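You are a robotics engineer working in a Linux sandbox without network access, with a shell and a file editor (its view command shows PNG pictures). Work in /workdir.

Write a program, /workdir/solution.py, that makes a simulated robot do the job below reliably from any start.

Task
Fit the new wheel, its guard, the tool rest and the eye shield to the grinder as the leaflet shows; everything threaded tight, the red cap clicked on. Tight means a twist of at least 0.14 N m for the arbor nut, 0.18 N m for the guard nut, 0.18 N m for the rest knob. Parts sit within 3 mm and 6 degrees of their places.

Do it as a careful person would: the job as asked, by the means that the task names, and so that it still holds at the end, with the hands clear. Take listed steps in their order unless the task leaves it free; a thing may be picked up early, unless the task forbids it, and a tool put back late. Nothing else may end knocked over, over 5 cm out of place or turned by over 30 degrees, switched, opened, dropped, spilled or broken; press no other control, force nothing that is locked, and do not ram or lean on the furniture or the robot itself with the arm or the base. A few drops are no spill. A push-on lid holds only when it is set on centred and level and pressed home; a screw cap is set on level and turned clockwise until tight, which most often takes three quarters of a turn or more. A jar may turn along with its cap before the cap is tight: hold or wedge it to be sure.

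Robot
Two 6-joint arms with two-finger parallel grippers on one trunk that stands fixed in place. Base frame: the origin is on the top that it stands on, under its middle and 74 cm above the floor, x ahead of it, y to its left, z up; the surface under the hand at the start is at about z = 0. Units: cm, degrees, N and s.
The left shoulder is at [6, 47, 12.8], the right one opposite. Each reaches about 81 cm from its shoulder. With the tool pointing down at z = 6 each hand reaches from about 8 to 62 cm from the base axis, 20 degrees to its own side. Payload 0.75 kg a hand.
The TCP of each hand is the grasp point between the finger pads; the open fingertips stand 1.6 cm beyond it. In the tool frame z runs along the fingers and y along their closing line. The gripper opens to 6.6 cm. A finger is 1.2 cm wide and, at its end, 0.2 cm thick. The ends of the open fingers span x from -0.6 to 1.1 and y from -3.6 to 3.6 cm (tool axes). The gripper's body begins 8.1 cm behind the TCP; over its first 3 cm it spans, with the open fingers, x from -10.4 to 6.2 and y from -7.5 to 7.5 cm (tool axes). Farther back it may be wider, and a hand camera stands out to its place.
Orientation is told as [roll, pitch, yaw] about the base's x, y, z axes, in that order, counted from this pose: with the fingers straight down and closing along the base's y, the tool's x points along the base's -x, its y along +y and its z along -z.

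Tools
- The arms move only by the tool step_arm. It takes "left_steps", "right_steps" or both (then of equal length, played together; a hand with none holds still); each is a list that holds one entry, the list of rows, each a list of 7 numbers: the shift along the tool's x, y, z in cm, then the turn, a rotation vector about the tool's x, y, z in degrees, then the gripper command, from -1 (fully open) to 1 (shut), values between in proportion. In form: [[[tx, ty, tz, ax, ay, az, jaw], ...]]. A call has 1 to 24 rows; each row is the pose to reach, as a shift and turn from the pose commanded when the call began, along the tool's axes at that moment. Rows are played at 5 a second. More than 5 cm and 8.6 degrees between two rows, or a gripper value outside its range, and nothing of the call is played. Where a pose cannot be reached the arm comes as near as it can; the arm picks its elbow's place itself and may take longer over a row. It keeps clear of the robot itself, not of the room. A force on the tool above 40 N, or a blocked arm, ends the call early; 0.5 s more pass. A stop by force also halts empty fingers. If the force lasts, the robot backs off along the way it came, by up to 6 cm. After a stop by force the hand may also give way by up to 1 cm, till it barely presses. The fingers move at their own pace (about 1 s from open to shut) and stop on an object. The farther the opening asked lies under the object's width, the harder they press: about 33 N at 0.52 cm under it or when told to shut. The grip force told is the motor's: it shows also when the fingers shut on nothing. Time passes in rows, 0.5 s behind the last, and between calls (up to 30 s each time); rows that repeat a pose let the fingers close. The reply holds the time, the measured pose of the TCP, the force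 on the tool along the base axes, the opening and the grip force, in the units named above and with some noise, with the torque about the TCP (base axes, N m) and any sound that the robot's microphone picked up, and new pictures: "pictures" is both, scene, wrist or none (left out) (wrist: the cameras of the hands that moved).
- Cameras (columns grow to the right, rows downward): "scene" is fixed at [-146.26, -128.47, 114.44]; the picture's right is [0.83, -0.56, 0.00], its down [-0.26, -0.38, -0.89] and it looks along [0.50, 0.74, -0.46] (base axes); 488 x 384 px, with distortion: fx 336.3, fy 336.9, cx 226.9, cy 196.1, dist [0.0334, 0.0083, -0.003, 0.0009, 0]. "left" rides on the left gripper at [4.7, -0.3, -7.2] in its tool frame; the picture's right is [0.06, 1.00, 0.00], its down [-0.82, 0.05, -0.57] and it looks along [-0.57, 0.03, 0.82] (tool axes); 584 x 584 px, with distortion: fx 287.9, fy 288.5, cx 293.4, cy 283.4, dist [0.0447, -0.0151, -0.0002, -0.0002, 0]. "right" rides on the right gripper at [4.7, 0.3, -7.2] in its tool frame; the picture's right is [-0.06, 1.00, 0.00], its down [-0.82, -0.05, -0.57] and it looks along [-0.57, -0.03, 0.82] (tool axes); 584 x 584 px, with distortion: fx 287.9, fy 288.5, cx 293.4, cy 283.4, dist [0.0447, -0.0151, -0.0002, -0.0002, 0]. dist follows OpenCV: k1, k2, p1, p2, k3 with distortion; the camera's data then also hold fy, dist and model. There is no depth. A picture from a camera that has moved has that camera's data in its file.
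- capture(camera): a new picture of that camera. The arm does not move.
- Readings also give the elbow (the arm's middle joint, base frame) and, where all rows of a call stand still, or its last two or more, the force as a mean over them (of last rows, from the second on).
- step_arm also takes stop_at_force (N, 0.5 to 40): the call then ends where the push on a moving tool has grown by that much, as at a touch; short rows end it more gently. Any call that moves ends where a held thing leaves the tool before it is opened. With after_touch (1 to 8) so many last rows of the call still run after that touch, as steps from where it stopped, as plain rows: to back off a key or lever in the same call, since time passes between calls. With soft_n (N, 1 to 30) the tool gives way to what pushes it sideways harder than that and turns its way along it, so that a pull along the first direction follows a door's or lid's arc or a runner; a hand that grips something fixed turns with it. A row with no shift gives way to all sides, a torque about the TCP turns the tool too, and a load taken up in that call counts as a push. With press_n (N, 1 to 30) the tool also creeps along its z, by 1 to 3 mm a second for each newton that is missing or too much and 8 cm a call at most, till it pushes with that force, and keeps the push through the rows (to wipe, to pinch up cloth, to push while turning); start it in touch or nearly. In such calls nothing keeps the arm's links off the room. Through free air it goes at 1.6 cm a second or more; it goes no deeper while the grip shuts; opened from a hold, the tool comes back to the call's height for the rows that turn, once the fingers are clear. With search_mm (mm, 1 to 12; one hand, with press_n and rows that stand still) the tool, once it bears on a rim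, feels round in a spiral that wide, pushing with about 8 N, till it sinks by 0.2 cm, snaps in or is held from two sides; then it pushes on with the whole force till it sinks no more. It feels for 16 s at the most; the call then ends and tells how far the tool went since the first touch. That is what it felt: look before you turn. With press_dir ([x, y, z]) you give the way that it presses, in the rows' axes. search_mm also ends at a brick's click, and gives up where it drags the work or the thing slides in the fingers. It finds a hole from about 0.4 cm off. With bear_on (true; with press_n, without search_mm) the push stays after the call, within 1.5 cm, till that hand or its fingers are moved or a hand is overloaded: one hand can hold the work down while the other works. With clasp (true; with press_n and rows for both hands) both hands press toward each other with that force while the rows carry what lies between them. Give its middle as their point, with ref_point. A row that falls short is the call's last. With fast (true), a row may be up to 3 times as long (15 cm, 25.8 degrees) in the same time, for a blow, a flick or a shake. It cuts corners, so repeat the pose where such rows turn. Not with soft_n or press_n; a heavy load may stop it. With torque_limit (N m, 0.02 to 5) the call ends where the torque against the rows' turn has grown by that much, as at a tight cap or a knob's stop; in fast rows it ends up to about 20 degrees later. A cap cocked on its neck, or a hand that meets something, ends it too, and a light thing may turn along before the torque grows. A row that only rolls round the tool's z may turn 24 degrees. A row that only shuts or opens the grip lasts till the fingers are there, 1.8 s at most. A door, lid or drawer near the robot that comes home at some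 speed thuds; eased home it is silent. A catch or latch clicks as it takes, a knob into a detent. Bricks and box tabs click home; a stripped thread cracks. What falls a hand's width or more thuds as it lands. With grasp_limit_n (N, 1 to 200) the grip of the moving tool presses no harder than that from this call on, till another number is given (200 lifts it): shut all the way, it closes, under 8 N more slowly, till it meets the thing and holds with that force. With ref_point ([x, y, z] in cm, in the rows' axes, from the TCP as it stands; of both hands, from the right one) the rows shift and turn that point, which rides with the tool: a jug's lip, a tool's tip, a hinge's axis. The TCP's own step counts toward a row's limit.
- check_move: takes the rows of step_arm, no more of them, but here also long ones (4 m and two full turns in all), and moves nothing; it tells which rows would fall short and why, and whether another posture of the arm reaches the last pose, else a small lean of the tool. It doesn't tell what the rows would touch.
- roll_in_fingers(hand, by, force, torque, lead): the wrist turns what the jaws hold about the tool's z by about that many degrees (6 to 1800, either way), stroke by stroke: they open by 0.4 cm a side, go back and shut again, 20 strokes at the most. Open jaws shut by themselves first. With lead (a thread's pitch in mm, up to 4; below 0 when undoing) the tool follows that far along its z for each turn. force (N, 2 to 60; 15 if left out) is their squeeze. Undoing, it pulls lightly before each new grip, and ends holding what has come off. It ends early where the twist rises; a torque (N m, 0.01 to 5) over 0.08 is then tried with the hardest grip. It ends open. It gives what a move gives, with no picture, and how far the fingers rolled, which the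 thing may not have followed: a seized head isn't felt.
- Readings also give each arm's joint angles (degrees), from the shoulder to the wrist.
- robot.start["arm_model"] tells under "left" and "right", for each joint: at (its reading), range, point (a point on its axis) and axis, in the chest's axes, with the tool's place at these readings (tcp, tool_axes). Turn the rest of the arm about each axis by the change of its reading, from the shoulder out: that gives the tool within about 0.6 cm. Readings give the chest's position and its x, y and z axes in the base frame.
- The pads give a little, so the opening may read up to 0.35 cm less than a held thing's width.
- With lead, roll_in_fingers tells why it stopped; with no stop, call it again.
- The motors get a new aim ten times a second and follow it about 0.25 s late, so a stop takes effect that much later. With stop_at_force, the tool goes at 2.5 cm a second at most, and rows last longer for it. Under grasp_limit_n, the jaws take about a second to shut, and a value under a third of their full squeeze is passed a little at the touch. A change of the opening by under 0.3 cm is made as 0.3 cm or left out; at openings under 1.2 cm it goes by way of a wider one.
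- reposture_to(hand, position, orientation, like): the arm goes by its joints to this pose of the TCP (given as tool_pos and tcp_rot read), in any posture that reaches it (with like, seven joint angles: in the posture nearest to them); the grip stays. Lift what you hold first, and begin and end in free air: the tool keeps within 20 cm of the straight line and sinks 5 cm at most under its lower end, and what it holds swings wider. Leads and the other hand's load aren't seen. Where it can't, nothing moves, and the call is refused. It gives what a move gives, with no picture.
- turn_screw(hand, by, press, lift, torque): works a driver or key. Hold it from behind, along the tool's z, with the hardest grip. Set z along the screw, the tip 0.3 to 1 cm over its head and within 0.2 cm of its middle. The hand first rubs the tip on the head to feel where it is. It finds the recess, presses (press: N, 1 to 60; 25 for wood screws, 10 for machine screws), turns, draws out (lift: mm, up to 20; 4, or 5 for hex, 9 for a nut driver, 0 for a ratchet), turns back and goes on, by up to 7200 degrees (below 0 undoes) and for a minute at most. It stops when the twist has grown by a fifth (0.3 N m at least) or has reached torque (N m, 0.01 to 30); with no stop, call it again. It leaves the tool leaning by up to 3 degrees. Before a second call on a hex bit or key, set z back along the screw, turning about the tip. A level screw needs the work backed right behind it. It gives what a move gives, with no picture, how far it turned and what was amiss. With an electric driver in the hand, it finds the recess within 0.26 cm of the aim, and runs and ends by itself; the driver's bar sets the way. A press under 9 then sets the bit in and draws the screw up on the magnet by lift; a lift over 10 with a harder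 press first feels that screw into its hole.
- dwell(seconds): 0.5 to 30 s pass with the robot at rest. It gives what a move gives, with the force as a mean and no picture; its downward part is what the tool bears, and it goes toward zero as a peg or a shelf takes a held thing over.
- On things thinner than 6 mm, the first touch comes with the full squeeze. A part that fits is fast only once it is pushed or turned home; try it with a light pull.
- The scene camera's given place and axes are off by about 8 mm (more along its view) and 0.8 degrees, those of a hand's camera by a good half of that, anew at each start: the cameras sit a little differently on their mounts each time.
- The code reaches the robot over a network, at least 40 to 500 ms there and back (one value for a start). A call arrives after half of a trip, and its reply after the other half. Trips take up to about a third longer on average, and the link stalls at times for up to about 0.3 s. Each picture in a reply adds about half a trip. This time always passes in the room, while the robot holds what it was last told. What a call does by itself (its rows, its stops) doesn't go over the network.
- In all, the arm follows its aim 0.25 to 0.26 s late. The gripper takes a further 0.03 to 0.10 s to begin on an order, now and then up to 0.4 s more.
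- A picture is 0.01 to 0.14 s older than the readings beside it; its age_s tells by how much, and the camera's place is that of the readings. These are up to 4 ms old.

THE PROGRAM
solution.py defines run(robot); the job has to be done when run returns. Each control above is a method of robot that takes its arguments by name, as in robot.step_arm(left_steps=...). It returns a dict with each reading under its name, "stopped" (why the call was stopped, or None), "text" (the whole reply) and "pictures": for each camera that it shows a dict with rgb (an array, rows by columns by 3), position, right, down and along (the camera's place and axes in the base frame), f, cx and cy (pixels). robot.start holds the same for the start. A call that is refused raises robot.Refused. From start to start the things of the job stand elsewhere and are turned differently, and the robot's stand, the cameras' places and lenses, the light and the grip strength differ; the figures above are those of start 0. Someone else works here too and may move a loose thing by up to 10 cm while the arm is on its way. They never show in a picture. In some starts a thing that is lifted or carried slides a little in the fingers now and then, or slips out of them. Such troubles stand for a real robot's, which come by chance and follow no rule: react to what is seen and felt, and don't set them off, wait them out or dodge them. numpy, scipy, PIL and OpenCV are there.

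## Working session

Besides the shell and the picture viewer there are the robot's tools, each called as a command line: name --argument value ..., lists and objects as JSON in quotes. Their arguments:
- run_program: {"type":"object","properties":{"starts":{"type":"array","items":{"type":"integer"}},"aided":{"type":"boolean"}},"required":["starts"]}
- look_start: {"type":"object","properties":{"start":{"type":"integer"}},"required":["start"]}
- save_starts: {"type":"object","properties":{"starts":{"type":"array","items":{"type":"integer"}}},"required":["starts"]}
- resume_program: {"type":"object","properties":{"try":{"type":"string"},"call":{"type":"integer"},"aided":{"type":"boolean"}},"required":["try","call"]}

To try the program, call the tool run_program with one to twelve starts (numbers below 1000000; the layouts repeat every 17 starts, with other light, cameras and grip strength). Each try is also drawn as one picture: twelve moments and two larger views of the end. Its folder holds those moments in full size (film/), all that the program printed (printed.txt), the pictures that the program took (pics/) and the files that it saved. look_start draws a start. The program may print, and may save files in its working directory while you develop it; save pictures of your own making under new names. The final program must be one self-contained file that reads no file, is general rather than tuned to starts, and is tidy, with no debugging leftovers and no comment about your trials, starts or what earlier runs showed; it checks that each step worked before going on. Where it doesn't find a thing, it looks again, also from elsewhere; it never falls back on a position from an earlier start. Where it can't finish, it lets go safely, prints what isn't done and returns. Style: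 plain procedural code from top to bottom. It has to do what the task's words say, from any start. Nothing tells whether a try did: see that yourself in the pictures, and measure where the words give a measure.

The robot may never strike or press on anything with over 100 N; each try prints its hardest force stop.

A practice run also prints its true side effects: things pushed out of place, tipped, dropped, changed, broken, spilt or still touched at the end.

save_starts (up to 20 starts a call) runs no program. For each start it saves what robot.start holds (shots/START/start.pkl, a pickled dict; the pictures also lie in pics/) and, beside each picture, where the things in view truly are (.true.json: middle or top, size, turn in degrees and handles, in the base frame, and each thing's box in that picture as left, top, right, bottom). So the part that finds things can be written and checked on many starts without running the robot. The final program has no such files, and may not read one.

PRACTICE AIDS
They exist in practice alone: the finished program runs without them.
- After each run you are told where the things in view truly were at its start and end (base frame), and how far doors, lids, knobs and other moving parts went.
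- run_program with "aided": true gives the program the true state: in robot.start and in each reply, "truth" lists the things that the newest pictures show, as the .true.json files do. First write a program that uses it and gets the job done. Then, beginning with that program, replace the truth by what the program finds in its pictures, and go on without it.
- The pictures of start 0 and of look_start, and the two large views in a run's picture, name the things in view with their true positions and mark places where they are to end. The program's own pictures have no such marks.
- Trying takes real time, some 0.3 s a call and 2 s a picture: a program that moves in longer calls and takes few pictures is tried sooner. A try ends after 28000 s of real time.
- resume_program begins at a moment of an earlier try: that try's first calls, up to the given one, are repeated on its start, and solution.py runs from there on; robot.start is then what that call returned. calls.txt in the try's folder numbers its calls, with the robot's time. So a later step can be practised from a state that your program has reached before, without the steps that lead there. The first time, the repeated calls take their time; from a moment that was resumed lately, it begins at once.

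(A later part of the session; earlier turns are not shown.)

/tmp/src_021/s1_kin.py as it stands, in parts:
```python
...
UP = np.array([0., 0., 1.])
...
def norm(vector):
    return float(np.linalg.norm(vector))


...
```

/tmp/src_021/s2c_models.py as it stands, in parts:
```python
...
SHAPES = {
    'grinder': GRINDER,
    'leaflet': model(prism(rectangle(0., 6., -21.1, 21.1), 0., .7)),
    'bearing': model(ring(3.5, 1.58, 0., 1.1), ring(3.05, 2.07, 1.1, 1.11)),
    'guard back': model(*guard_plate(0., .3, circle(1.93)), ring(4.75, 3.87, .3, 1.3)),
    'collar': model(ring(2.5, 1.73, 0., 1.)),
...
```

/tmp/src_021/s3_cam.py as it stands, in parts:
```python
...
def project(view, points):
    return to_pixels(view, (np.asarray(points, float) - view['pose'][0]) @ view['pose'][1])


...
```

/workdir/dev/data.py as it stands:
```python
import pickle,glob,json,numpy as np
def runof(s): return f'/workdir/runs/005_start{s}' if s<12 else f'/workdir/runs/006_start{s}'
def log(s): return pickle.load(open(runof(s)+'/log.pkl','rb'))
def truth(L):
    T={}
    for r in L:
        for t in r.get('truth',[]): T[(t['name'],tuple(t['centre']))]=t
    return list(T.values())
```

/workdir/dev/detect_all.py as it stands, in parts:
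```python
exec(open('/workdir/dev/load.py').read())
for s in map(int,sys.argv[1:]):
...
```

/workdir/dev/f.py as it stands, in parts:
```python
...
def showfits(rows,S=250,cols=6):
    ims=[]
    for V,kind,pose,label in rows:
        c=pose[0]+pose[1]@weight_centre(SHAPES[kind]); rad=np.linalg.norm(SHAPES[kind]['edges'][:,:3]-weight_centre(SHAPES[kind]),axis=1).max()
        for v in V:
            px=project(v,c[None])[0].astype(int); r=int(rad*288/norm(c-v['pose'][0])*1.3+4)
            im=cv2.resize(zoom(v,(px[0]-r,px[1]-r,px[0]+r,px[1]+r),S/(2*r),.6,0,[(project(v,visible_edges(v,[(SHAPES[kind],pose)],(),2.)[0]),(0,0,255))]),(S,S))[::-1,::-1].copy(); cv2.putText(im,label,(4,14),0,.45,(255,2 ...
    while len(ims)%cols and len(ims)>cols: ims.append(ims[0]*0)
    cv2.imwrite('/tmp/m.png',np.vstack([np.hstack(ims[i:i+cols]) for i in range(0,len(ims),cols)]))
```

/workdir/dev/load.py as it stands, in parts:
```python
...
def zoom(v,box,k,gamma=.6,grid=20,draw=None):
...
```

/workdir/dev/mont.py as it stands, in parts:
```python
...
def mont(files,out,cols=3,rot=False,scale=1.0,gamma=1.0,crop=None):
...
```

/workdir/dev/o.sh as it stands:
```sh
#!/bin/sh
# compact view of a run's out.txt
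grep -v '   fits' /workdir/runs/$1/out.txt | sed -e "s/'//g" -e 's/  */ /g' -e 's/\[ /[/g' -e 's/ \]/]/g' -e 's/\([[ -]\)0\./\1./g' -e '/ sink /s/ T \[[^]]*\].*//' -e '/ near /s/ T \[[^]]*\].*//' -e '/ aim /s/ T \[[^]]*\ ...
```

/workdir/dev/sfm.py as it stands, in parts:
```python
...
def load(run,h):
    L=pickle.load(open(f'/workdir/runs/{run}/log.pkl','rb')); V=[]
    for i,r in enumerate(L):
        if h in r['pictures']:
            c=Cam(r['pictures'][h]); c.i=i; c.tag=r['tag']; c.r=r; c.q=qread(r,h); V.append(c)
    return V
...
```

```bash
cd /workdir; cat src/s9_handle.py; grep -n "arbor nut\|'flange'\|'guard nut'" src/s2c_models.py
```

```text
# ----------------------------------------------------------------------------- picking up and putting down

def close_up(robot, hand, reply, part, pose, reach):
    """Fits the part in the hand's picture. Returns its pose and how well edges and colour agree."""
    view, others = look(robot, hand, reply), things(part)
    pose, agreement = fit_standing([view], part['kind'], pose, others, reach)
    share = tone_share([view], part['kind'], pose, others)
    say('  close', round(agreement, 2), round(share, 2), pp(pose), truth(part['kind'], pose[0]))  # DBG
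    shots('pick', [view], None, (SHAPES[part['kind']], pose))  # DBG
    return pose, agreement * min(1., .5 + share / .3)


def grip(robot, hand, part, grasp, pose):
    """Brings the open fingers the last way round the part and shuts them. Returns whether they hold it."""
    arm, tool = arms[hand], compose(pose, grasp['pose'])
    glide(robot, hand, [backed(tool, .7)], .4)
    for _ in range(3):
        if glide(robot, hand, [tool], .2, True)['stopped']:
            return False
        miss = tool_pose(hand)[0] - tool[0]
        say('  near', miss, forces(hand))  # DBG
        if norm(miss[:2]) < .25 and miss[2] < .12:
            break
    play(robot, with_jaws(hand, 0.))
    hold = compose(invert(tool_pose(hand)), pose)
    if abs(arm['opening'] + .15 - grasp['width']) < .55:
        arm.update(part=part, grasp=grasp, hold=shifted(hold, (0., (invert(grasp['pose'])[0] - hold[0])[1], 0.)))
    return arm['part'] is not None


def pick_up(robot, move):
    """Looks at the part twice on the way to it, grips it and lifts it. Returns whether it is held."""
    hand, part, grasp, arm = move['hand'], move['part'], move['grasp'], arms[move['hand']]
    arm.update(asked=OPEN, trim=np.zeros(6), unsure=True)
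    reply = travel(robot, hand, backed(compose(move['stand'], grasp['pose']), BACK_OFF), still=2, pictures='wrist')
    if not reply:
        failed_picks.append((hand, compose(move['stand'], grasp['pose'])))
        return False
    start = tool_pose(hand)
    pose, score = close_up(robot, hand, reply, part, move['stand'], 1.2)
    there = score > (.2 if part.get('checked') else .36)
    if there:
        arm['asked'] = move['opening']
        reply = glide(robot, hand, [backed(compose(pose, grasp['pose']), 2.2)], .9, still=1, pictures='wrist')
        pose, second = close_up(robot, hand, reply, part, pose, .4)
        there = second > (.4 if part.get('checked') else .65) * score
    forget(part)
    if there and grip(robot, hand, part, grasp, pose):
        glide(robot, hand, lift_path(part['kind'], grasp, tool_pose(hand), things()) or [shifted(tool_pose(hand), 3. * UP)], .7)
    else:
        scene['lost'].append((part['kind'], pose))
        failed_picks.extend([(hand, compose(pose, grasp['pose']))] * there)
        play(robot, with_jaws(hand, move['opening'], commands_for(hand, line_of(hand, [start], 1.))))
    return arm['part'] is not None


def tool_for(hand, pose):
    return compose(pose, invert(arms[hand]['hold']))


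def height_of(hand):
    return held_pose(hand)[0][2]


def let_go(robot, hand, gap=EASE, **options):
    """Opens the fingers a little and draws the hand back."""
    arm, lifted = arms[hand], shifted(tool_pose(hand), .7 * UP)
    arm['part'] = None
    away = commands_for(hand, line_of(hand, [lifted, backed(lifted, BACK_OFF - 1.)], .7), True)
    return play(robot, with_jaws(hand, min(OPEN, arm['grasp']['width'] + 2 * gap), away), **options)


def put_down(robot, hand, pose, grasp_at):
    """Sets the held part down on the table, with the tool at a pose in the part's frame. Returns whether it lies there.

    A part that was not upright, or is not set down so, has to be looked for afterwards.
    """
    arm, part, tool = arms[hand], arms[hand]['part'], compose(pose, grasp_at)
    balls = np.vstack([part_balls(part['kind'], arm['hold']), hand_balls(arm['opening'])])
    tool = shifted(tool, -(tool[0] + balls[:, :3] @ tool[1].T)[:, 2].min() * UP)
    if not travel(robot, hand, shifted(tool, 3. * UP)) or not arm['part']:
        return False
    glide(robot, hand, [shifted(tool, .8 * UP)], .5)
    for _ in range(3):
        if arm['part'] and tool_pose(hand)[0][2] > tool[0][2] + .05 and arm['force'][2] < 9.:
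            glide(robot, hand, [shifted(tool, -.15 * UP)], .2, True)
    say('  put', tool_pose(hand)[0] - tool[0], forces(hand))  # DBG
    if not arm['part']:
        return False
    place = np.r_[held_pose(hand)[0][:2], 0.]
    if has_fallen(part) or lean_of(compose(tool, arm['hold'])) > LEVEL:
        scene['lost'].append((part['kind'], held_pose(hand)))
    else:
        scene['loose'].append({'kind': part['kind'], 'pose': (place, pose[1])})
    let_go(robot, hand, .6 if has_fallen(part) else EASE)
    return True


def set_aside(robot, hand):
    """Puts the held part on some free place of the table, level if the hand can do that. Returns whether it stands there."""
    arm, kind = arms[hand], arms[hand]['part']['kind']
    park(robot, other(hand))
    for grasp in (dict(arm['grasp'], pose=invert(arm['hold'])), arm['grasp']):
        for spot in free_spots(kind, things()):
            for yaw in np.arange(0., 360., 30.) if 0 < LOOKS[kind][1] < 4 else (0.,):
                cost, stand, _ = picks(hand, kind, stands_of(kind, upright(*spot, yaw)), [grasp], things())[0]
                if cost < 3. and arm['part'] and put_down(robot, hand, stand, grasp['pose']):
                    return True
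    return False


# ----------------------------------------------------------------------------- watching the work

SEEN = .36


def watch_pose(hand, target, worker_poses, part_thing):
    """Where the free hand sees best what the other one does at the target."""
    worker = other(hand)
    bodies = [arm_things(worker, inverse(worker, pose)) for pose in worker_poses]
    shape, (origin, axes) = part_thing
    rim = origin + shape['edges'][::len(shape['edges']) // 40, :3] @ axes.T
    points = np.vstack([rim[~hidden_by([part_thing], rim + (0, 0, .03), rim.mean(0) + 30 * UP)][:30], np.linspace(target - .6 * UP, target + UP, 12)])
    first_sight = (target - compose(worker_poses[0], camera_mount(worker, calibration[worker]))[0])[:2]
    options = [(cost / 3 + (distance / 18) ** 2 + 1.5 * math.cos(math.radians(azimuth - heading(first_sight))) ** 2 + abs(tilt - 30) / 30, pose, eye)
               for cost, azimuth, tilt, distance, pose, eye in viewpoints(hand, target, (18., 30., 42.), (15., 18., 22., 27., 34.))]
    best = math.inf, None
    for cost, pose, eye in sorted(options, key=lambda option: option[0]):
        if cost < best[0]:
            hidden = behind_fingers({'tool': pose, 'pose': (eye, None), 'opening': OPEN}, points)
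            cost += 3 * (hidden | hidden_by(bodies[0][:1] + assembly(), points + .04 * UP, eye)).mean()
            if cost < best[0] and clearance(hand_balls(OPEN, 3), [pose], things() + sum(bodies, []))[0] > 1.7:
                best = cost, pose
    return best[1]


def anchor(view, others):
    """Sets the view's pose right against the grinder and what is fitted to it."""
    top = shifted(scene['grinder'], 15. * UP)
    pose = search(sights_of([view], assembly(), others, 6.), top, step_grid((.3, .1), (.3, .1), (.3, .1)))
    view['pose'] = compose(compose(top, invert(pose)), view['pose'])
    pose, agreement, _ = refine(sights_of([view], assembly(), others), top, [.15, .15, .15, .25, .25, .25], (2.5, 1.5))
    view['pose'] = compose(compose(top, invert(pose)), view['pose'])
    view['tool'] = compose(view['pose'], invert(camera_mount(view['hand'], calibration[view['hand']])))
    return agreement


def work_views(robot, hand, reply, kind, pose):
    """The working hand's view and, if it watches, the other's; both set right against the grinder."""
    views = [look(robot, hand, reply)] + ([look(robot, other(hand))] if arms[other(hand)]['watching'] else [])
    for view in views:
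        anchor(view, [(SHAPES[kind], pose)] + arm_things(other(view['hand']))[:1])
    return views


def fit_at_grinder(views, kind, pose, guesses):
    """Fits a part at the grinder; each guess tells by which steps it may be off, the likeliest first.

    Returns its pose and how well its edges agree.
    """
    shape, bodies, found = SHAPES[kind], [arm_things(other(view['hand']))[:1] for view in views], []

    def sights(at):
        return [(view, *visible_edges(view, [(shape, at)], assembly() + body, 1.5, int(140 + 30 * shape['high'][0]))) for view, body in zip(views, bodies)]

    for rank, ways in enumerate(guesses):
        for start in starting_turns(kind, pose):
            spread = np.vstack([ways, np.r_[0, 0, 0, 9. * UP]]) if kind == 'knob' else ways
            fit = home_in(sights(start), start, spread)
            for reaches in ((3., 2.), (2., 1.5)):
                fit, agreement, _ = refine(sights(fit), fit, spread, reaches, start)
            if kind == 'knob':
                fit = fit[0], fit[1] @ rot_z(yaw_of(pose) - yaw_of(fit))
            found.append((agreement - .02 * rank, agreement, fit))
    say('   fits', [round(entry[1], 2) for entry in found])  # DBG
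    return max(found, key=lambda entry: entry[0])[:0:-1]


def slide_ways(hand, size):
    """The steps by which the held part is likely to be off: a little every way, more where it can slide between the fingers."""
    (origin, _), (position, axes), turns = held_pose(hand), tool_pose(hand), LOOKS[arms[hand]['part']['kind']][1] > 0
    pivot = np.r_[np.radians(np.cross(axes[:, 1], origin - position - axes @ FINGERTIP)), axes[:, 1]]
    slides = [np.r_[.2 * axes[:, 0], 0, 0, 0], np.r_[.15 * axes[:, 2], 0, 0, 0], 3. * pivot, np.r_[0, 0, 0, 2. * turns * UP]]
    return np.vstack([size * np.array(slides), np.diag([.1, .1, .1, .4, .4, 0.])[:5]])


def trim_arm(hand, view):
    """Takes up the arm's remaining error as a view that was set right against the grinder tells it."""
    arms[hand]['trim'][:3] += np.linalg.solve(jacobian(hand, joints(hand))[:3, :3], view['tool'][0] - tool_pose(hand)[0])


def measure_held(robot, hand, reply=None):
    """Corrects the part's hold by what the hands see. Returns how well its edges agree, and by how much the hold was off."""
    kind = arms[hand]['part']['kind']
    views = work_views(robot, hand, reply, kind, held_pose(hand))
    trim_arm(hand, views[0])
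    pose, agreement = fit_at_grinder(views, kind, held_pose(hand), [slide_ways(hand, size) for size in (.15, 1., 2., 4.)])
    change = pose_error(pose, held_pose(hand))
    arms[hand]['hold'] = compose(invert(tool_pose(hand)), pose)
    say('measured', round(agreement, 2), change, pp(pose), truth(kind, pose[0]))  # DBG
    shots('aim', views, hand)  # DBG
    return agreement, norm(change[:3]) + norm(change[3:]) / 12


def inspect(robot, hand, kind, pose, reply=None):
    """Looks for a part near a pose at the grinder. Returns its pose and how well its edges agree."""
    views, turns = work_views(robot, hand, reply, kind, pose), LOOKS[kind][1] > 0
    guesses = [size * np.diag([.03, .03, .15, .7, .7, 1. * turns]) for size in (1., 3., 7.)]
    pose, agreement = fit_at_grinder(views, kind, pose, [np.diag([.025, .025, .2, .2, .2, 0.])] if kind in THREADS else guesses)
    shots('seen', views, None, (SHAPES[kind], pose))  # DBG
    return pose, agreement


# ----------------------------------------------------------------------------- setting a part on its pin

def bring(robot, hand, step, seat):
    """Carries the held part over its pin and sets the other hand to watch. Returns whether it is there."""
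    kind, entry, watcher = step[0], step[3][0], other(hand)
    hover = at_height(seat, max(entry + 2.7, 19.8))
    if not travel(robot, hand, tool_for(hand, hover)) or not arms[hand]['part']:
        return False
    poses = [tool_for(hand, at_height(seat, height)) for height in (entry + .5, hover[0][2], seat[0][2])]
    watch = watch_pose(watcher, at_height(seat, entry)[0], poses + [backed(poses[-1], BACK_OFF)], (SHAPES[kind], at_height(seat, entry + .5)))
    arms[watcher]['watching'] = watch is not None and travel(robot, watcher, watch) is not None
    return arms[hand]['part'] is not None


def badly_held(hand, step, seat):
    """Whether the part has slid so far in the fingers that it had better be gripped anew."""
    off = compose(arms[hand]['grasp']['pose'], arms[hand]['hold'])
    tools = [tool_for(hand, at_height(seat, height)) for height in (step[3][0] + 1.5, seat[0][2])]
    return lean_of(off) > 16. or norm(off[0]) > 1.3 or max(strain(hand, tool) for tool in tools) == math.inf


def aim(robot, hand, step, seat):
    """Holds the part over its pin till both cameras agree with where it is thought to be. Returns whether they do."""
    for _ in range(4):
        reply = glide(robot, hand, [tool_for(hand, at_height(seat, step[3][0] + 1.4))], .4, still=1, pictures='wrist')
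        if not arms[hand]['part']:
            return False
        agreement, change = measure_held(robot, hand, reply)
        say('aim', pp(held_pose(hand), seat), forces(hand))  # DBG
        if badly_held(hand, step, seat):
            return False
        if change < .45 and agreement > SEEN:
            return True
    return False


def sink(robot, hand, seat, height, speed, radius, **options):
    """Lowers the held part to a height while the wrist stirs it a little, so that its holes find their pins."""
    start = height_of(hand)
    count, path = int(np.clip((start - height) / speed + 1, 3, 22)), []
    for row in range(1, count + 1):
        q = inverse(hand, tool_for(hand, at_height(seat, start + (height - start) * row / count)))
        if q is not None:
            size, weight = radius * min(1., row / 5, count - row), np.array([50., 50., 7., 1.5, 1.5, 5.])
            stir = size * np.array([math.cos(.9 * row), math.sin(.9 * row), 0., 0., 0., 4. * math.sin(1.45 * row)])
            system = np.vstack([jacobian(hand, q) * weight[:, None], np.diag([8., 60., 20., 1., 1., 1.])])
            path.append(q + np.linalg.lstsq(system, np.r_[stir * weight, np.zeros(6)], rcond=None)[0])
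    reply = play(robot, {hand: commands_for(hand, path or [joints(hand)], True)}, **options)
    say('  sink', round(height, 2), pp(held_pose(hand), seat), forces(hand))  # DBG
    return reply


def lowest_release(hand, seat):
    """How far down the fingers can follow the part and still open."""
    heights = seat[0][2] + np.arange(0., 1.25, .1)
    room = clearance(hand_balls(arms[hand]['grasp']['width'] + 2 * EASE), [tool_for(hand, at_height(seat, height)) for height in heights], things())
    return heights[np.argmax(room > min(-.06, room.max() - .05))]


def highest_hole(kind, pose):
    return max((pose[0] + pose[1] @ (*hole, 0.))[2] for hole in HOLES.get(kind, [(0., 0.)]))


def pass_gate(robot, hand, step, seat, gate, floor, radius):
    """Stirs the part through a narrow place on its pin; further down, where the pin guides it, also with a harder push."""
    arm, kind, first = arms[hand], step[0], gate == step[3][0]
    if height_of(hand) > gate + .7:
        sink(robot, hand, seat, gate + .45, .3, 0.)
    for depth, through in ((.27 + 3 * radius, max(gate - .22, min(floor + .15, gate - .1))), (1.15, gate - .1))[:1 if first else 2]:
        reply = arm['part'] and sink(robot, hand, seat, max(gate, floor + .45) - depth, .05, radius, still=1, pictures='wrist')
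        if arm['part'] and (first or LOOKS[kind][1] or height_of(hand) > gate - .4):
            measure_held(robot, hand, reply)
        if arm['part'] and highest_hole(kind, held_pose(hand)) < through:
            return True
    return False


def lower(robot, hand, step, seat, radius):
    """Takes the part down its pin, checking at each narrow place that it has passed. Returns whether it has."""
    arm, floor = arms[hand], lowest_release(hand, seat)
    say('  floor', floor - seat[0][2])  # DBG
    if not all(pass_gate(robot, hand, step, seat, gate, floor, radius) for gate in step[3]):
        return False
    for _ in range(5):
        height = height_of(hand)
        if arm['part'] and height > floor + .08 and arm['force'][2] < 11.:
            sink(robot, hand, seat, max(height - 2.2, floor + .3) if height > floor + .7 else floor - .1, .22, .04)
    return arm['part'] is not None


def arc(hand, centre, tool, angle, drop):
    """Joint angles, one a row, that turn the tool about an upright pin and lower it meanwhile."""
    shares = np.linspace(0., 1., math.ceil(abs(angle) / 7.4 + .01) + 1)[1:]
    path = [inverse(hand, about(centre, tool, share * angle, share * drop)) for share in shares]
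    return [q for q in path if q is not None] or [joints(hand)]


53:    'flange': model(ring(4.4, 1.36, 0., .67), ring(1.5, 1.36, .67, .8), prism(circle(1.1), .67, .8, circle(.72), seen=False)),
56:    'arbor nut': model(ring(2.92, 1.3, 0., 1.2)),
60:    'guard nut': model(ring(2.58, .63, .75, 1.6), ring(1.3, .63, 0., .75)),
```

```bash
cd /workdir; for s in 104 107 108 112 106 102; do echo == $s; grep -E 'LOST|####|===== wheel|no plan' runs/021_start$s/out.txt | sed -e 's/  */ /g' | cut -c1-80 | awk '/####/{d=$1; next} {if($2=="LOST" && $1==d) next; print}' | head -14; done; grep -h 'arbor nut' runs/0[12]*/out.txt | grep -E 'search' | grep -E 't1[67][0-9]|t180' | cut -c1-60 | head; grep -l 'search arbor nut.*t1[78][0-9]' runs/*/out.txt
```

```text
== 104
175 ===== wheel 2.55 left 10.0 [31.73 39.53 3. ] l0.0 y36 923 170
== 107
153 ===== wheel 2.57 left 10.0 [45.15 42.93 3. ] l0.0 y48 706 84
401 no plan
== 108
161 ===== wheel 2.64 left 10.0 [30.35 41.26 3. ] l0.0 y48 709 79
418 LOST left [ 20.35 -10.23 6.01] l0.5 y-0
458 LOST left [43.57 2.86 22.05] l0.8 y-60
476 LOST left [43.56 2.61 22. ] l1.3 y-60
494 LOST left [43.52 2.63 22.35] l1.5 y-60
512 LOST left [43.73 2.75 22.19] l1.5 y-60
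532 LOST left [43.51 2.55 22.13] l1.5 y-60
550 LOST left [43.67 2.47 22.1 ] l1.7 y-60
568 LOST left [43.49 2.65 21.84] l1.7 y-60
586 LOST left [43.53 2.56 22.08] l2.2 y-60
604 LOST left [43.74 2.67 21.89] l1.8 y-60
622 LOST left [43.59 2.66 22.21] l2.2 y-60
== 112
191 ===== wheel 3.72 left 15.0 [40.97 41.8 3. ] l0.0 y0 813 107
== 106
== 102
176 ===== wheel 6.37 left 0.0 [25.22 23.48 3. ] l0.0 y0 True 745 87
187 ===== wheel 3.87 right 15.0 [23.99 9.8 0. ] l0.0 y-144 778 90
196 ===== wheel 4.41 right 15.0 [23.96 9.91 0.66] l9.1 y97 810 94
180 search arbor nut [ 12.03 -17.95   0.  ] 3 [(0.74, '[ 12.
184 search arbor nut [ 12.16 -17.86   0.6 ] 3 [(0.56, '[ 12.
187 search arbor nut [ 26.83 -12.3    6.03] 3 [(0.72, '[ 23.
190 search arbor nut [ 23.1  -11.96   0.6 ] 3 [(0.47, '[ 23.
232 search arbor nut [28.21 -5.57 18.6 ] 3 [(0.84, '[11.02 -
237 search arbor nut [11.02 -8.69  0.6 ] 3 [(0.69, '[10.99 -
runs/019_start1/out.txt
runs/019_start10/out.txt
runs/021_start107/out.txt
```

```bash
cd /workdir; for r in 019_start1 019_start10; do echo == $r; sh dev/o.sh $r 190 | awk '/search arbor nut/{p=1} p' | head -34 | grep -v -E ' near | close '; done; sh dev/o.sh 021_start102 190 | sed -n '/^176 =====/,/STEP 5/p'
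```

```text
== 019_start1
159 search arbor nut [24.31 -30.54 7.8] 3 [(0.63 [14.9 -29.63 1.53] l97.1 y-12) (0.62 [15.29 -28.29 1.6] l90.9 y164) (0.62 [15.28 -28.28 1.58] l90.9 y165)] true [15.2 -28.9] z-.5 y-15 t90
163 search arbor nut [15.08 -29.06 1.46] 3 [(0.58 [15.26 -28.44 1.52] l85.3 y158) (0.56 [14.89 -29.57 1.61] l94.2 y-15) (0.56 [14.89 -29.57 1.61] l93.9 y-15)] true [15.2 -28.9] z-.5 y-15 t90
163 ===== arbor nut .3 right -45(0)>50 [15.26 -28.44 1.52] l85.3 y158 to [12. -18. 1.25] l180.0 y130
171 picked F [-1.3 -1.6 -4.6] T [.16 -.04 -.01] w 2.9 [. -. -.1] rot [-.1 -.1 .2]
174 put [.03 .04 .03] F [-2.4 .5 8.5] T [-.12 .1 -.07] w 2.9
180 search arbor nut [12.03 -17.95 .] 3 [(0.74 [12.16 -17.86 -.] l0.0 y0) (0.25 [9.75 -6.76 -.] l0.0 y-0) (0.18 [13.43 -8.4 .] l0.0 y-0)] true [12.2 -17.9] z0.0 y-28 t180
184 search arbor nut [12.16 -17.86 .6] 3 [(0.56 [12.17 -17.91 .] l0.0 y0) (0.35 [11.48 -17.89 1.24] l83.9 y-98) (0.33 [12.83 -17.96 1.28] l83.2 y80)] true [12.2 -17.9] z0.0 y-28 t180
184 #### result arbor nut 1 upright true [12.2 -17.9] z0.0 y-28 t180
184 #### knob 1210
192 LOST right [22.73 -41.33 7.77] l45.5 y152
196 search knob [22.73 -41.33 7.77] 3 [(0.69 [23.44 -50.94 2.61] l179.1 y156) (0.69 [23.44 -50.93 2.61] l178.9 y157) (0.67 [23.43 -50.92 2.62] l178.7 y-116)] true 
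202 ! step_arm {right hand out of reach approached as far as the arm can: "row 1 (row 1: the arm would meet the robots body; short by .5 cm and .0 degrees)"}
202 search knob [23.43 -50.96 1.26] 3 [(0.67 [23.41 -51.03 2.56] l179.8 y156) (0.66 [23.4 -51.03 2.55] l179.5 y157) (0.63 [23.42 -51.02 2.56] l179.0 y-116)] true [23.7 -50.9] z0.0 y-23 t180
202 ===== knob 15.7 right -25(0)>55 [23.41 -51.03 2.56] l179.8 y156 to [12.67 20.85 1.64] l100.0 y-140
209 picked F [-.3 -.9 -5.3] T [-.02 -.18 .04] w 2.39 [-.06 -. .02] rot [.2 -.1 -.1]
213 put [.1 -.01 .05] F [-2.3 -12.6 3.2] T [-.1 .07 .17] w 2.39
219 search knob [12.77 20.84 .] 3 [(0.74 [12.97 20.53 .84] l77.5 y42) (0.73 [12.97 20.54 .85] l77.3 y43) (0.7 [12.95 20.55 .84] l76.5 y42)] true 
223 search knob [12.3 21.67 1.14] 3 [(0.66 [12.95 20.57 .91] l76.6 y42) (0.66 [12.95 20.57 .9] l76.6 y43) (0.66 [12.95 20.57 .91] l76.6 y43)] true 
223 ===== knob .7 left 22(0)>-45 [12.95 20.57 .91] l76.6 y42 to [12.23 22. .16] l10.0 y135
230 picked F [-.2 -1.3 -6.1] T [-.15 -.04 -.03] w 2.39 [-.08 -. -.1] rot [-. -.1 -.]
233 put [.02 .09 -.02] F [3.9 2.2 11.1] T [.2 .16 -.21] w 2.39
238 search knob [12.25 22.09 .] 3 [(0.76 [12.28 21.99 .] l0.0 y44) (0.49 [12.18 23.04 3.16] l143.6 y43) (0.49 [13.57 22.05 1.3] l92.0 y91)] true 
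== 019_start10
187 search arbor nut [26.83 -12.3 6.03] 3 [(0.72 [23.1 -11.96 -.] l0.0 y0) (0.4 [23.13 -11.73 1.43] l93.0 y-9) (0.39 [22.77 -11.84 1.16] l91.5 y-106)] true [23.5 -12.0] z0.0 y114 t180
190 search arbor nut [23.1 -11.96 .6] 3 [(0.47 [23.11 -12.04 -.] l0.0 y0) (0.37 [23.09 -12.6 1.4] l97.4 y5) (0.32 [23.15 -12.3 1.32] l94.2 y172)] true [23.5 -12.0] z0.0 y114 t180
190 #### result arbor nut 0 upright true [23.5 -12.0] z0.0 y114 t180
190 #### knob 1323
199 LOST right [36. -24.37 6.72] l62.5 y84
203 search knob [36. -24.37 6.72] 3 [(0.61 [25.08 -30.56 1.17] l83.7 y-109) (0.58 [25.09 -30.55 1.22] l83.5 y-138) (0.48 [26.82 -32.01 .83] l67.2 y-25)] true 
207 search knob [26.3 -31.13 1.32] 3 [(0.56 [24.93 -30.58 1.21] l87.5 y-111) (0.51 [24.94 -30.65 1.1] l84.2 y-106) (0.43 [25.1 -30.7 .83] l74.9 y-148)] true [26.7 -31.0] z-.9 y-115 t90
207 ===== knob 4.5 right -22(-1)>55 [24.93 -30.58 1.21] l87.5 y-111 to [22.22 -20.08 .16] l10.0 y115
214 picked F [.3 -1. -5.1] T [.09 -.17 -.05] w 2.37 [.01 -. -.11] rot [-.2 -.1 .]
218 put [-.03 -.01 .01] F [1.4 -.1 6.9] T [-.07 .14 .1] w 2.37
223 search knob [22.2 -20.1 .] 3 [(0.71 [22.41 -20.17 .] l0.0 y26) (0.47 [21.58 -20.02 3.01] l144.7 y112) (0.45 [21.58 -20. 2.95] l144.0 y113)] true [22.9 -20.2] z0.0 y26 t0
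226 search knob [22.41 -20.17 1.35] 3 [(0.67 [22.41 -20.19 -.] l0.0 y26) (0.41 [22.83 -18.96 1.35] l92.5 y156) (0.4 [22.84 -18.96 1.36] l92.9 y156)] true [22.9 -20.2] z0.0 y26 t0
226 #### result knob 1 upright true [22.9 -20.2] z0.0 y26 t0
226 #### spark guard 1530
234 LOST right [30.44 -31.02 8.34] l74.4 y56
238 search spark guard [30.44 -31.02 8.34] 3 [(0.54 [30.85 -31. 1.4] l91.6 y-3) (0.27 [33.5 -32.3 -.] l0.0 y-69) (0.25 [32.13 -31.84 -.] l0.0 y-45)] true [32.3 -33.0] z-1.5 y3 t93
242 search spark guard [31.99 -32.01 .96] 3 [(0.56 [30.83 -31.02 1.48] l93.2 y-4) (0.56 [30.83 -31.02 1.48] l93.2 y-4) (0.56 [30.83 -31.04 1.48] l93.0 y-3)] true [32.3 -33.0] z-1.5 y3 t93
242 ===== spark guard 4.7 right -39(26)>50 [30.83 -31.02 1.48] l93.2 y-4 to [31.04 -28.8 .22] l5.0 y-170
250 picked F [1.6 1.3 -5.3] T [-.09 -.08 -.14] w 2.42 [-.14 . -.12] rot [.1 -.2 .5]
254 put [-.02 .07 .03] F [.6 -1.4 8.4] T [.02 .15 .05] w 2.42
259 search spark guard [31.03 -28.73 .] 3 [(0.66 [31.01 -28.34 .] l0.0 y178) (0.66 [31.01 -28.33 .] l0.0 y178) (0.65 [31.01 -28.34 .] l0.0 y178)] true [30.9 -27.5] z0.0 y90 t0
263 search spark guard [30.14 -27.42 .97] 3 [(0.59 [31.01 -28.32 .] l0.0 y179) (0.58 [31.02 -28.32 .] l0.0 y180) (0.55 [31.01 -28.32 .] l0.0 y178)] true [30.9 -27.5] z0.0 y90 t0
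176 ===== wheel 6.37 left .0 [25.22 23.48 3.] l0.0 y0 True 745 87
179 close .43 .67 [25.24 23.65 3.] l0.0 y0 true [25.9 23.5] z3.0 y-127 t0
180 close .5 .58 [25.08 23.51 3.] l0.0 y0 true [25.9 23.5] z3.0 y-127 t0
182 near [-.08 -.04 -.04] F [. -.6 2.7]
184 picked F [.5 . -9.2] T [-.01 -.14 -.04] w 5.1 [-.09 . -.17] rot [.2 -.3 .]
186 put [.01 -.19 1.41] F [-2.4 3. 9.5] T [-.31 .07 -.18] w 5.1
187 ===== wheel 3.87 right 15.0 [23.99 9.8 .] l0.0 y-144 778 90
190 close .33 .74 [23.93 10.75 .] l0.0 y-144 true [24.6 10.0] z-.4 y-129 t9
196 search wheel [23.93 10.75 .] 3 [(0.77 [23.96 9.91 .66] l9.1 y1) (0.5 [23.72 10.25 .] l0.0 y0) (0.36 [23.81 11.24 3.] l0.0 y0)] true [24.6 10.0] z-.4 y-129 t9
196 ===== wheel 4.41 right 15.0 [23.96 9.91 .66] l9.1 y97 810 94
199 close .72 .82 [23.99 10.12 .66] l9.1 y97 true [24.6 10.0] z-.4 y-129 t9
200 close .45 .74 [23.99 10.12 .66] l9.1 y105 true [24.6 10.0] z-.4 y-129 t9
202 near [.04 -.07 .15] F [1.9 4.5 1.]
203 near [. -.03 .04] F [2.1 4.6 2.]
205 picked F [.8 2.9 -7.8] T [.15 .09 .01] w 5.12 [-.11 . -.23] rot [. -. .1]
209 measured .63 [-.01 .06 -.06 1.14 .25 -.01] [39.49 -1.86 18.8] l0.9 y84 true [40.3 -2.0] z18.6 y-150 t1
209 aim [-.06 -.02 4.] rot [.4 .8 -.1] F [7.6 11.7 -1.]
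209 floor 1.1999999999999993
210 sink 18.45 [. -.01 3.88] F [8. 9.9 -.6]
211 sink 17.4 [-.05 -.05 2.2] F [9. 12.2 -1.2]
212 measured .6 [. .04 -.08 .43 .04 .] [39.51 -1.85 17.01] l0.1 y84 true [40.3 -2.0] z16.8 y-150 t1
213 sink 15.85 [-.07 -.1 1.35] F [3.4 5.4 -4.]
214 measured .66 [.01 -.04 .08 -.45 -.8 -.] [39.44 -1.94 16.08] l1.0 y84 true [40.2 -2.1] z16.0 y-150 t1
214 down True
216 seen .67 [-.12 -.02 -.12] rot [-.1 -.3 .] true [40.2 -2.0] z14.7 y-150 t0
216 STEP 5 wheel 892
```

```bash
cd /workdir; cat > /tmp/v1.py <<'E'
exec(open('/workdir/dev/load.py').read())
ims=[]
for r in ('021_start107','021_start108','021_start104'):
    n=0
    for g in sorted(glob.glob(f'runs/{r}/pick*.pkl'))+sorted(glob.glob(f'runs/{r}/aim*.pkl')):
        d=pickle.load(open(g,'rb'))
        if d['kind']=='arbor nut':
            for v in d['views']:
                c=project(v,d['pose'][0]+.6*UP); k=1200/norm(v['pose'][0]-d['pose'][0])*.55
                im=zoom(v,(c[0]-k,c[1]-k,c[0]+k,c[1]+k),230/(int(c[0]+k)-int(c[0]-k)),.6,0)[::-1,::-1].copy(); cv2.putText(im,g[14:],(3,12),0,.4,(0,255,255),1); n+=1
                if n<=6 or r.endswith('7') and n<=12: ims.append(im)
mont(ims,'/tmp/m.png',6)
E
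python /tmp/v1.py; sh dev/o.sh 021_start107 200 | sed -n '/^237 /,/^337 /p' | awk 'NR>=32 && NR<=68' | cut -c1-130 | tail -22;  sh dev/o.sh 021_start108 200 | sed -n '/===== arbor/,/STEP 7/p' | cut -c1-130
```

```text
304 turned 21 .0 -8 -82 .15 F [-4.4 4.3 -4.5] T [-.18 -.21 .06] w 2.85 true [35.3 3.1] z17.1 y-73 t180
305 mend [-.06 .08 .18]
307 turned 22 .0 -43 -118 .15 F [-7.3 7.9 .7] T [-.03 -.14 .12] w 2.79 true [35.2 3.0] z17.1 y-144 t180
309 turned 23 .0 15 -60 .15 F [-6.4 7.3 -4.] T [-.11 -.13 .06] w 2.9 true [35.3 2.9] z17.7 y141 t180
311 turned 24 .0 -21 -95 .15 F [-7.8 7.8 -3.] T [-.11 -.15 .13] w 2.86 true [35.3 3.1] z17.1 y66 t180
312 nut .56 [-.01 -. -.08] rot [. -. -.]
313 turned 25 .0 37 -38 .15 F [5. -6.7 1.] T [.2 .07 .01] w 2.83 true [35.3 2.9] z17.1 y-8 t179
315 turned 26 .0 2 -73 .15 F [-6.9 6.9 -2.9] T [-.12 -.17 .07] w 2.9 true [35.3 3.0] z17.1 y-83 t180
316 mend [-.09 .05 .45]
318 turned 27 .0 -34 -109 .15 F [-6.6 6.3 -3.1] T [-.09 -.1 .08] w 2.86 true [35.3 3.0] z17.1 y-158 t179
320 turned 28 .0 24 -51 .15 F [2.1 -3.8 .4] T [-.06 -.14 -.02] w 2.83 true [35.3 3.0] z17.2 y129 t180
321 nut .55 [.03 .06 -.09] rot [-.1 . -.]
322 turned 29 .0 -12 -86 .15 F [-6.8 7.9 -3.9] T [-.14 -.14 .08] w 2.9 true [35.3 3.0] z17.1 y55 t180
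324 turned 30 .0 46 -28 .15 F [4.6 -9.3 2.4] T [.22 .09 .02] w 2.86 true [35.3 3.0] z17.2 y-20 t180
326 turned 31 .0 11 -64 .15 F [-7.8 7.8 -3.3] T [-.13 -.18 .04] w 2.83 true [35.3 3.0] z17.1 y-94 t180
328 turned 32 .0 -25 -99 .15 F [-6.7 7.7 -3.7] T [-.12 -.16 .09] w 2.9 true [35.3 3.0] z17.1 y-169 t180
329 nut .56 [-.03 .09 -.01] rot [-. -. -.]
330 turned 33 .0 33 -41 .15 F [5.1 -8.9 3.1] T [.25 .11 -.04] w 2.85 true [35.3 3.0] z17.1 y115 t180
332 turned 34 .0 -2 -77 .15 F [-7. 9. -4.6] T [-.08 -.14 .05] w 2.86 true [35.3 3.0] z17.1 y40 t180
333 mend [-.05 .02 .2]
335 turned 35 .0 -38 -112 .15 F [-8.4 8.7 -.4] T [-.05 -.14 .1] w 2.9 true [35.3 3.0] z17.1 y-37 t180
337 STEP 7 arbor nut 1651
203 ===== arbor nut .25 left 20.0 [18.13 4.69 .] l0.0 y48 867 85
206 close .69 .59 [17.99 4.52 .] l0.0 y48 true [18.0 4.8] z0.0 y-107 t0
207 close .68 .6 [17.98 4.52 -.] l0.0 y48 true [18.0 4.8] z0.0 y-107 t0
209 near [.02 .02 -.02] F [-.5 -2.8 2.4]
211 picked F [. 2.1 -4.] T [-.17 -.05 -.07] w 2.88 [.01 . -.13] rot [-. .1 -.1]
215 measured .63 [.18 -. -.18 -.18 -.46 .] [35.66 3.32 19.62] l0.7 y-6 true [35.5 3.4] z19.5 y-161 t0
215 aim [.21 .45 2.42] rot [-.3 -.6 .2] F [5.2 -10.9 4.5]
216 sink 18.45 [-.04 -.12 1.57] F [2. -3.8 3.3]
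217 sink 17.65 [-.01 .07 .87] F [2.1 -5.8 10.4]
218 measured .65 [.1 -. -.08 .12 1.22 .] [35.53 2.88 18.01] l0.9 y-6 true [35.3 3.0] z17.9 y-163 t0
218 down True
219 swing 42.0 -126.0
220 turned 0 .59 0 -126 .15 F [-7.3 6.9 -1.6] T [-.02 -.07 .09] w 2.85 true [35.3 3.0] z17.8 y71 t0
222 nut .6 [-.03 .01 .8] rot [. -.1 .]
223 turned 1 .72 42 -126 .15 F [-8.5 8.9 .1] T [-.02 -.12 .09] w 2.88 true [35.3 3.0] z17.7 y-96 t0
225 turned 2 .63 42 -126 .15 F [-10.1 9.9 -.3] T [-.25 -.38 .06] w 2.82 true [35.3 3.0] z17.6 y94 t0
227 turned 3 .55 42 -126 .15 F [-7.7 5.4 -.1] T [-.13 -.07 .08] w 2.88 true [35.3 3.0] z17.6 y-74 t0
229 turned 4 .46 42 -126 .15 F [-7.7 7.7 -.2] T [-.09 -.38 .13] w 2.82 true [35.3 3.0] z17.5 y120 t0
231 nut .62 [-.02 -.02 .49] rot [.1 -.1 -.]
233 turned 5 .4 42 -126 .15 F [-7.3 7.7 -.5] T [-.12 -.21 .12] w 2.85 true [35.3 3.0] z17.4 y-49 t0
235 turned 6 .32 42 -126 .15 F [-9.8 9.8 .3] T [-.21 -.31 .05] w 2.88 true [35.3 3.0] z17.3 y144 t0
237 turned 7 .23 42 -126 .15 F [-9. 9.5 .2] T [-.11 -.31 .04] w 2.82 true [35.3 3.0] z17.2 y-25 t0
239 ! step_arm stopped in row 23 (left hand): the torque grew by the amount asked; the commanded pose is now the measured one
239 turned 8 .16 42 -113 .15 HALT F [5.2 -5.1 8.6] T [.15 .1 -.3] w 2.88 true [35.3 3.0] z17.2 y179 t0
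240 nut .59 [-.01 -.03 .11] rot [.1 -.1 .]
240 mend [-.06 -.1 -.22]
242 ! step_arm stopped in row 4 (left hand): the torque grew by the amount asked; the commanded pose is now the measured one
242 turned 9 .1 42 38 .21 HALT F [-2.8 8.5 -2.2] T [-.16 -.08 -.25] w 2.88 true [35.3 3.0] z17.2 y177 t0
244 ! step_arm stopped in row 6 (left hand): the torque grew by the amount asked; the commanded pose is now the measured one
244 turned 10 .09 7 -15 .27 HALT F [-2.8 6.6 -1.1] T [-.16 -.03 -.18] w 2.82 true [35.3 3.0] z17.2 y177 t0
246 STEP 7 arbor nut 1146
```

View /tmp/m.png

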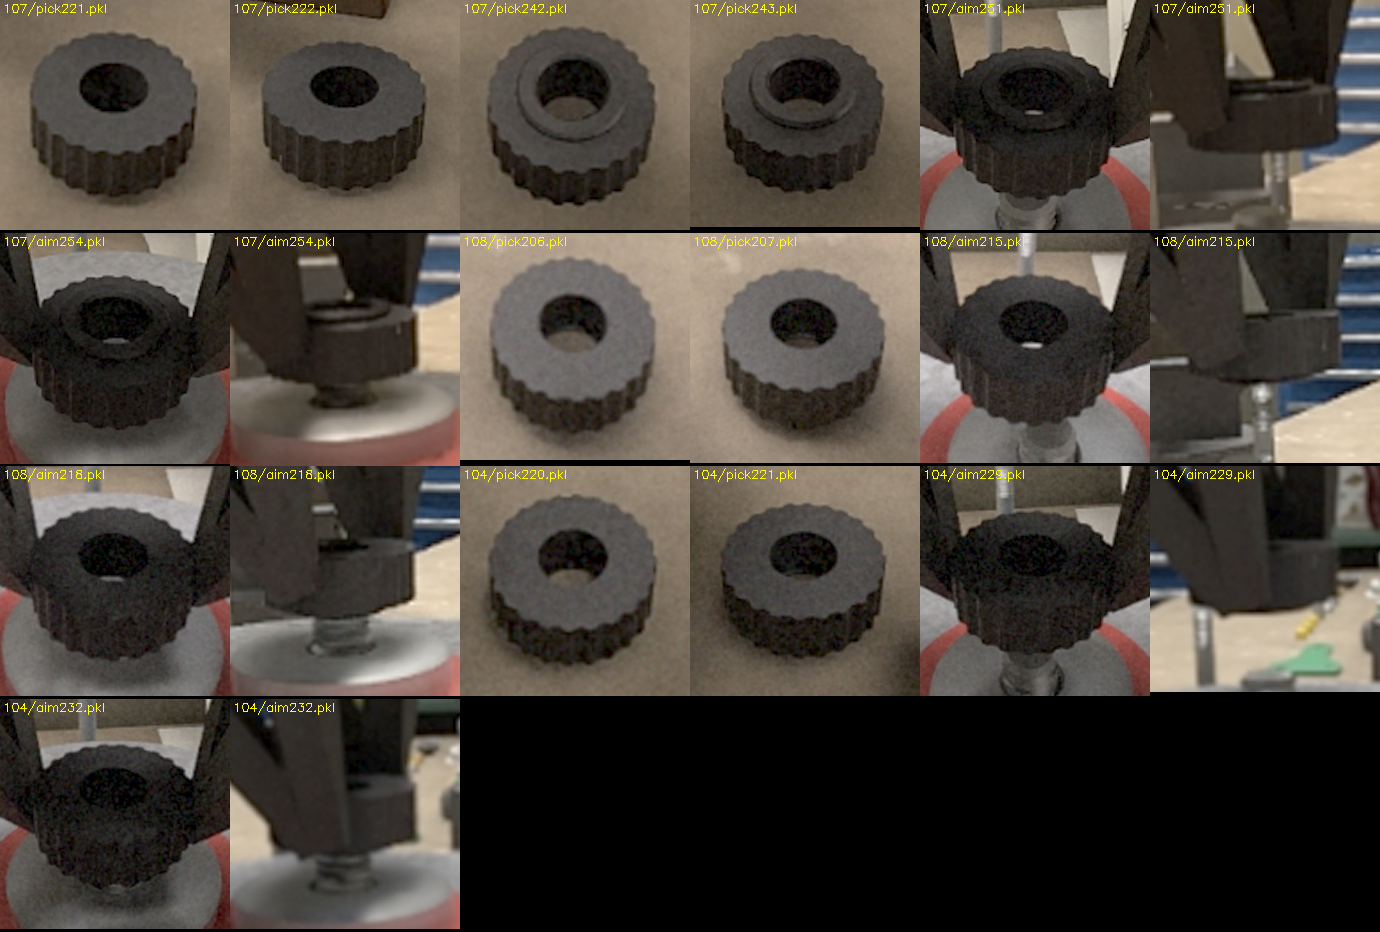

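```bash
cd /workdir; cat > /tmp/v2.py <<'E'
exec(open('/workdir/dev/load.py').read())
import re
ims=[]; cnt={}
for o in sorted(glob.glob('runs/0[12]*/out.txt'),reverse=True):
    last={}
    for l in open(o):
        m=re.match(r'(\d+)\s+close .* t(\d+)$',l.strip())
        if not m: continue
        g=o[:-7]+f'pick{int(m[1]):03d}.pkl'
        inv=int(m[2])>160
        if not os.path.exists(g) or (not inv and not '021_start108' in o): continue
        d=pickle.load(open(g,'rb')); key=d['kind'],inv
        if d['kind'] not in ('bearing','collar','bush','sleeve','flange','wheel') or cnt.get(key,0)>=(4 if inv else 2): continue
        cnt[key]=cnt.get(key,0)+1
        v=d['views'][0]; S=SHAPES[d['kind']]; c=project(v,d['pose'][0]+d['pose'][1]@((S['low']+S['high'])/2)); k=290/norm(v['pose'][0]-d['pose'][0])*max(S['high']-S['low'])*.75
        im=zoom(v,(c[0]-k,c[1]-k,c[0]+k,c[1]+k),230/(int(c[0]+k)-int(c[0]-k)),.6,0)[::-1,::-1].copy(); cv2.putText(im,d['kind']+(' INV ' if inv else ' ')+g[5:17],(3,12),0,.4,(0,255,255),1); ims.append((key,im))
print(cnt); mont([i for k,i in sorted(ims,key=lambda e:e[0])],'/tmp/m.png',6)
E
python /tmp/v2.py; sed -n 45,76p src/s2c_models.py
```

```text
{('flange', True): 4, ('bearing', True): 4, ('bearing', False): 2, ('collar', False): 2, ('collar', True): 2, ('flange', False): 2, ('bush', False): 2, ('wheel', False): 2, ('sleeve', False): 2, ('sleeve', True): 2}

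GRINDER = grinder_model()
SHAPES = {
    'grinder': GRINDER,
    'leaflet': model(prism(rectangle(0., 6., -21.1, 21.1), 0., .7)),
    'bearing': model(ring(3.5, 1.58, 0., 1.1), ring(3.05, 2.07, 1.1, 1.11)),
    'guard back': model(*guard_plate(0., .3, circle(1.93)), ring(4.75, 3.87, .3, 1.3)),
    'collar': model(ring(2.5, 1.73, 0., 1.)),
    'flange': model(ring(4.4, 1.36, 0., .67), ring(1.5, 1.36, .67, .8), prism(circle(1.1), .67, .8, circle(.72), seen=False)),
    'bush': model(ring(2.48, 1.3, .08, 1.43)),
    'wheel': model(ring(12.5, 2.58, 0., 1.6), ring(6.3, 2.58, 1.6, 1.61)),
    'arbor nut': model(ring(2.92, 1.3, 0., 1.2)),
    'sleeve': model(ring(1.3, .7, 0., 4.5)),
    'hood': model(*guard_plate(4.5, 4.8), prism(circle(2.2), 4.8, 6.1),
                  prism(np.vstack([circle(7.1, 0., 0., -140., 130.), circle(6.85, 0., 0., 130., -140.)]), 0., 4.5)),
    'guard nut': model(ring(2.58, .63, .75, 1.6), ring(1.3, .63, 0., .75)),
    'tool rest': model(prism(rectangle(-1.4, 1.4, -1.5, 3.75), 0., .7, circle(.36), circle(.36, 0., 2.4)),
                       prism(rectangle(-1.4, 2.87, 3.75, 4.22), .1, 5.2)),
    'knob': model(prism(knob_outline(1.37), 1.57, 2.27), prism(knob_outline(1.17), 2.48, 2.5), ring(1.8, .62, 0., 1.57), ring(1.06, .62, -.01, 0.)),
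    'spark guard': model(prism([(-1.1, 1.1), (-1.1, -1.), (2.2, -2.55), (2.55, -2.2), (1., 1.1)], 0., .8, square(.45)),
                         prism(turned(rectangle(1.45, 3.45, -.14, .14), -45.), .8, 4.2)),
    'eye shield': model(prism(square(.85), 0., 4.8, square(.45)), prism(turned(rectangle(1.04, 7.22, -.15, .15), -140.), 0., 4.8)),
    'cap': model(prism(circle(.85), 0., 1.27, circle(.3), rounded=True), prism(circle(.77), 1.35, 1.36)),
    'block': model(prism(circle(3.6), 0., .9), prism(circle(2.2), .9, 2.92)),
    'peg board': model(prism(rectangle(-1.8, 1.8, -6., 6.), 0., 1.2), *[prism(circle(.24, 0., y), 1.2, 2.8) for y in (-4.2, 0., 4.2)]),
}
LEAFLET = model(prism(rectangle(0., 30.2, -21.1, 21.1), -.1, 0.), prism(rectangle(0., 30.2, -21.1, 21.1), -9., -.2, seen=False))
LEAFLET_FOOT = model(prism(rectangle(0., 20., -21.1, 21.1), 0., .6, seen=False))
LEAFLET_LEAN = np.array([0., 0., .5]), rot_y(-60.2)
ARM_FOOT = model(prism(turned(circle(11.4)[::8], 22.5), 0., 2.2, seen=False), prism(circle(7.), 2.2, 17., seen=False),
                 prism(rectangle(-19., 0., -6., 6.), 0., 8., seen=False))
ROBOT = [(model(prism(circle(5.2), 0., 60., seen=False)), upright(0., 0.)), (ARM_FOOT, upright(5.6, 47.)), (ARM_FOOT, upright(5.6, -47.))]
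```

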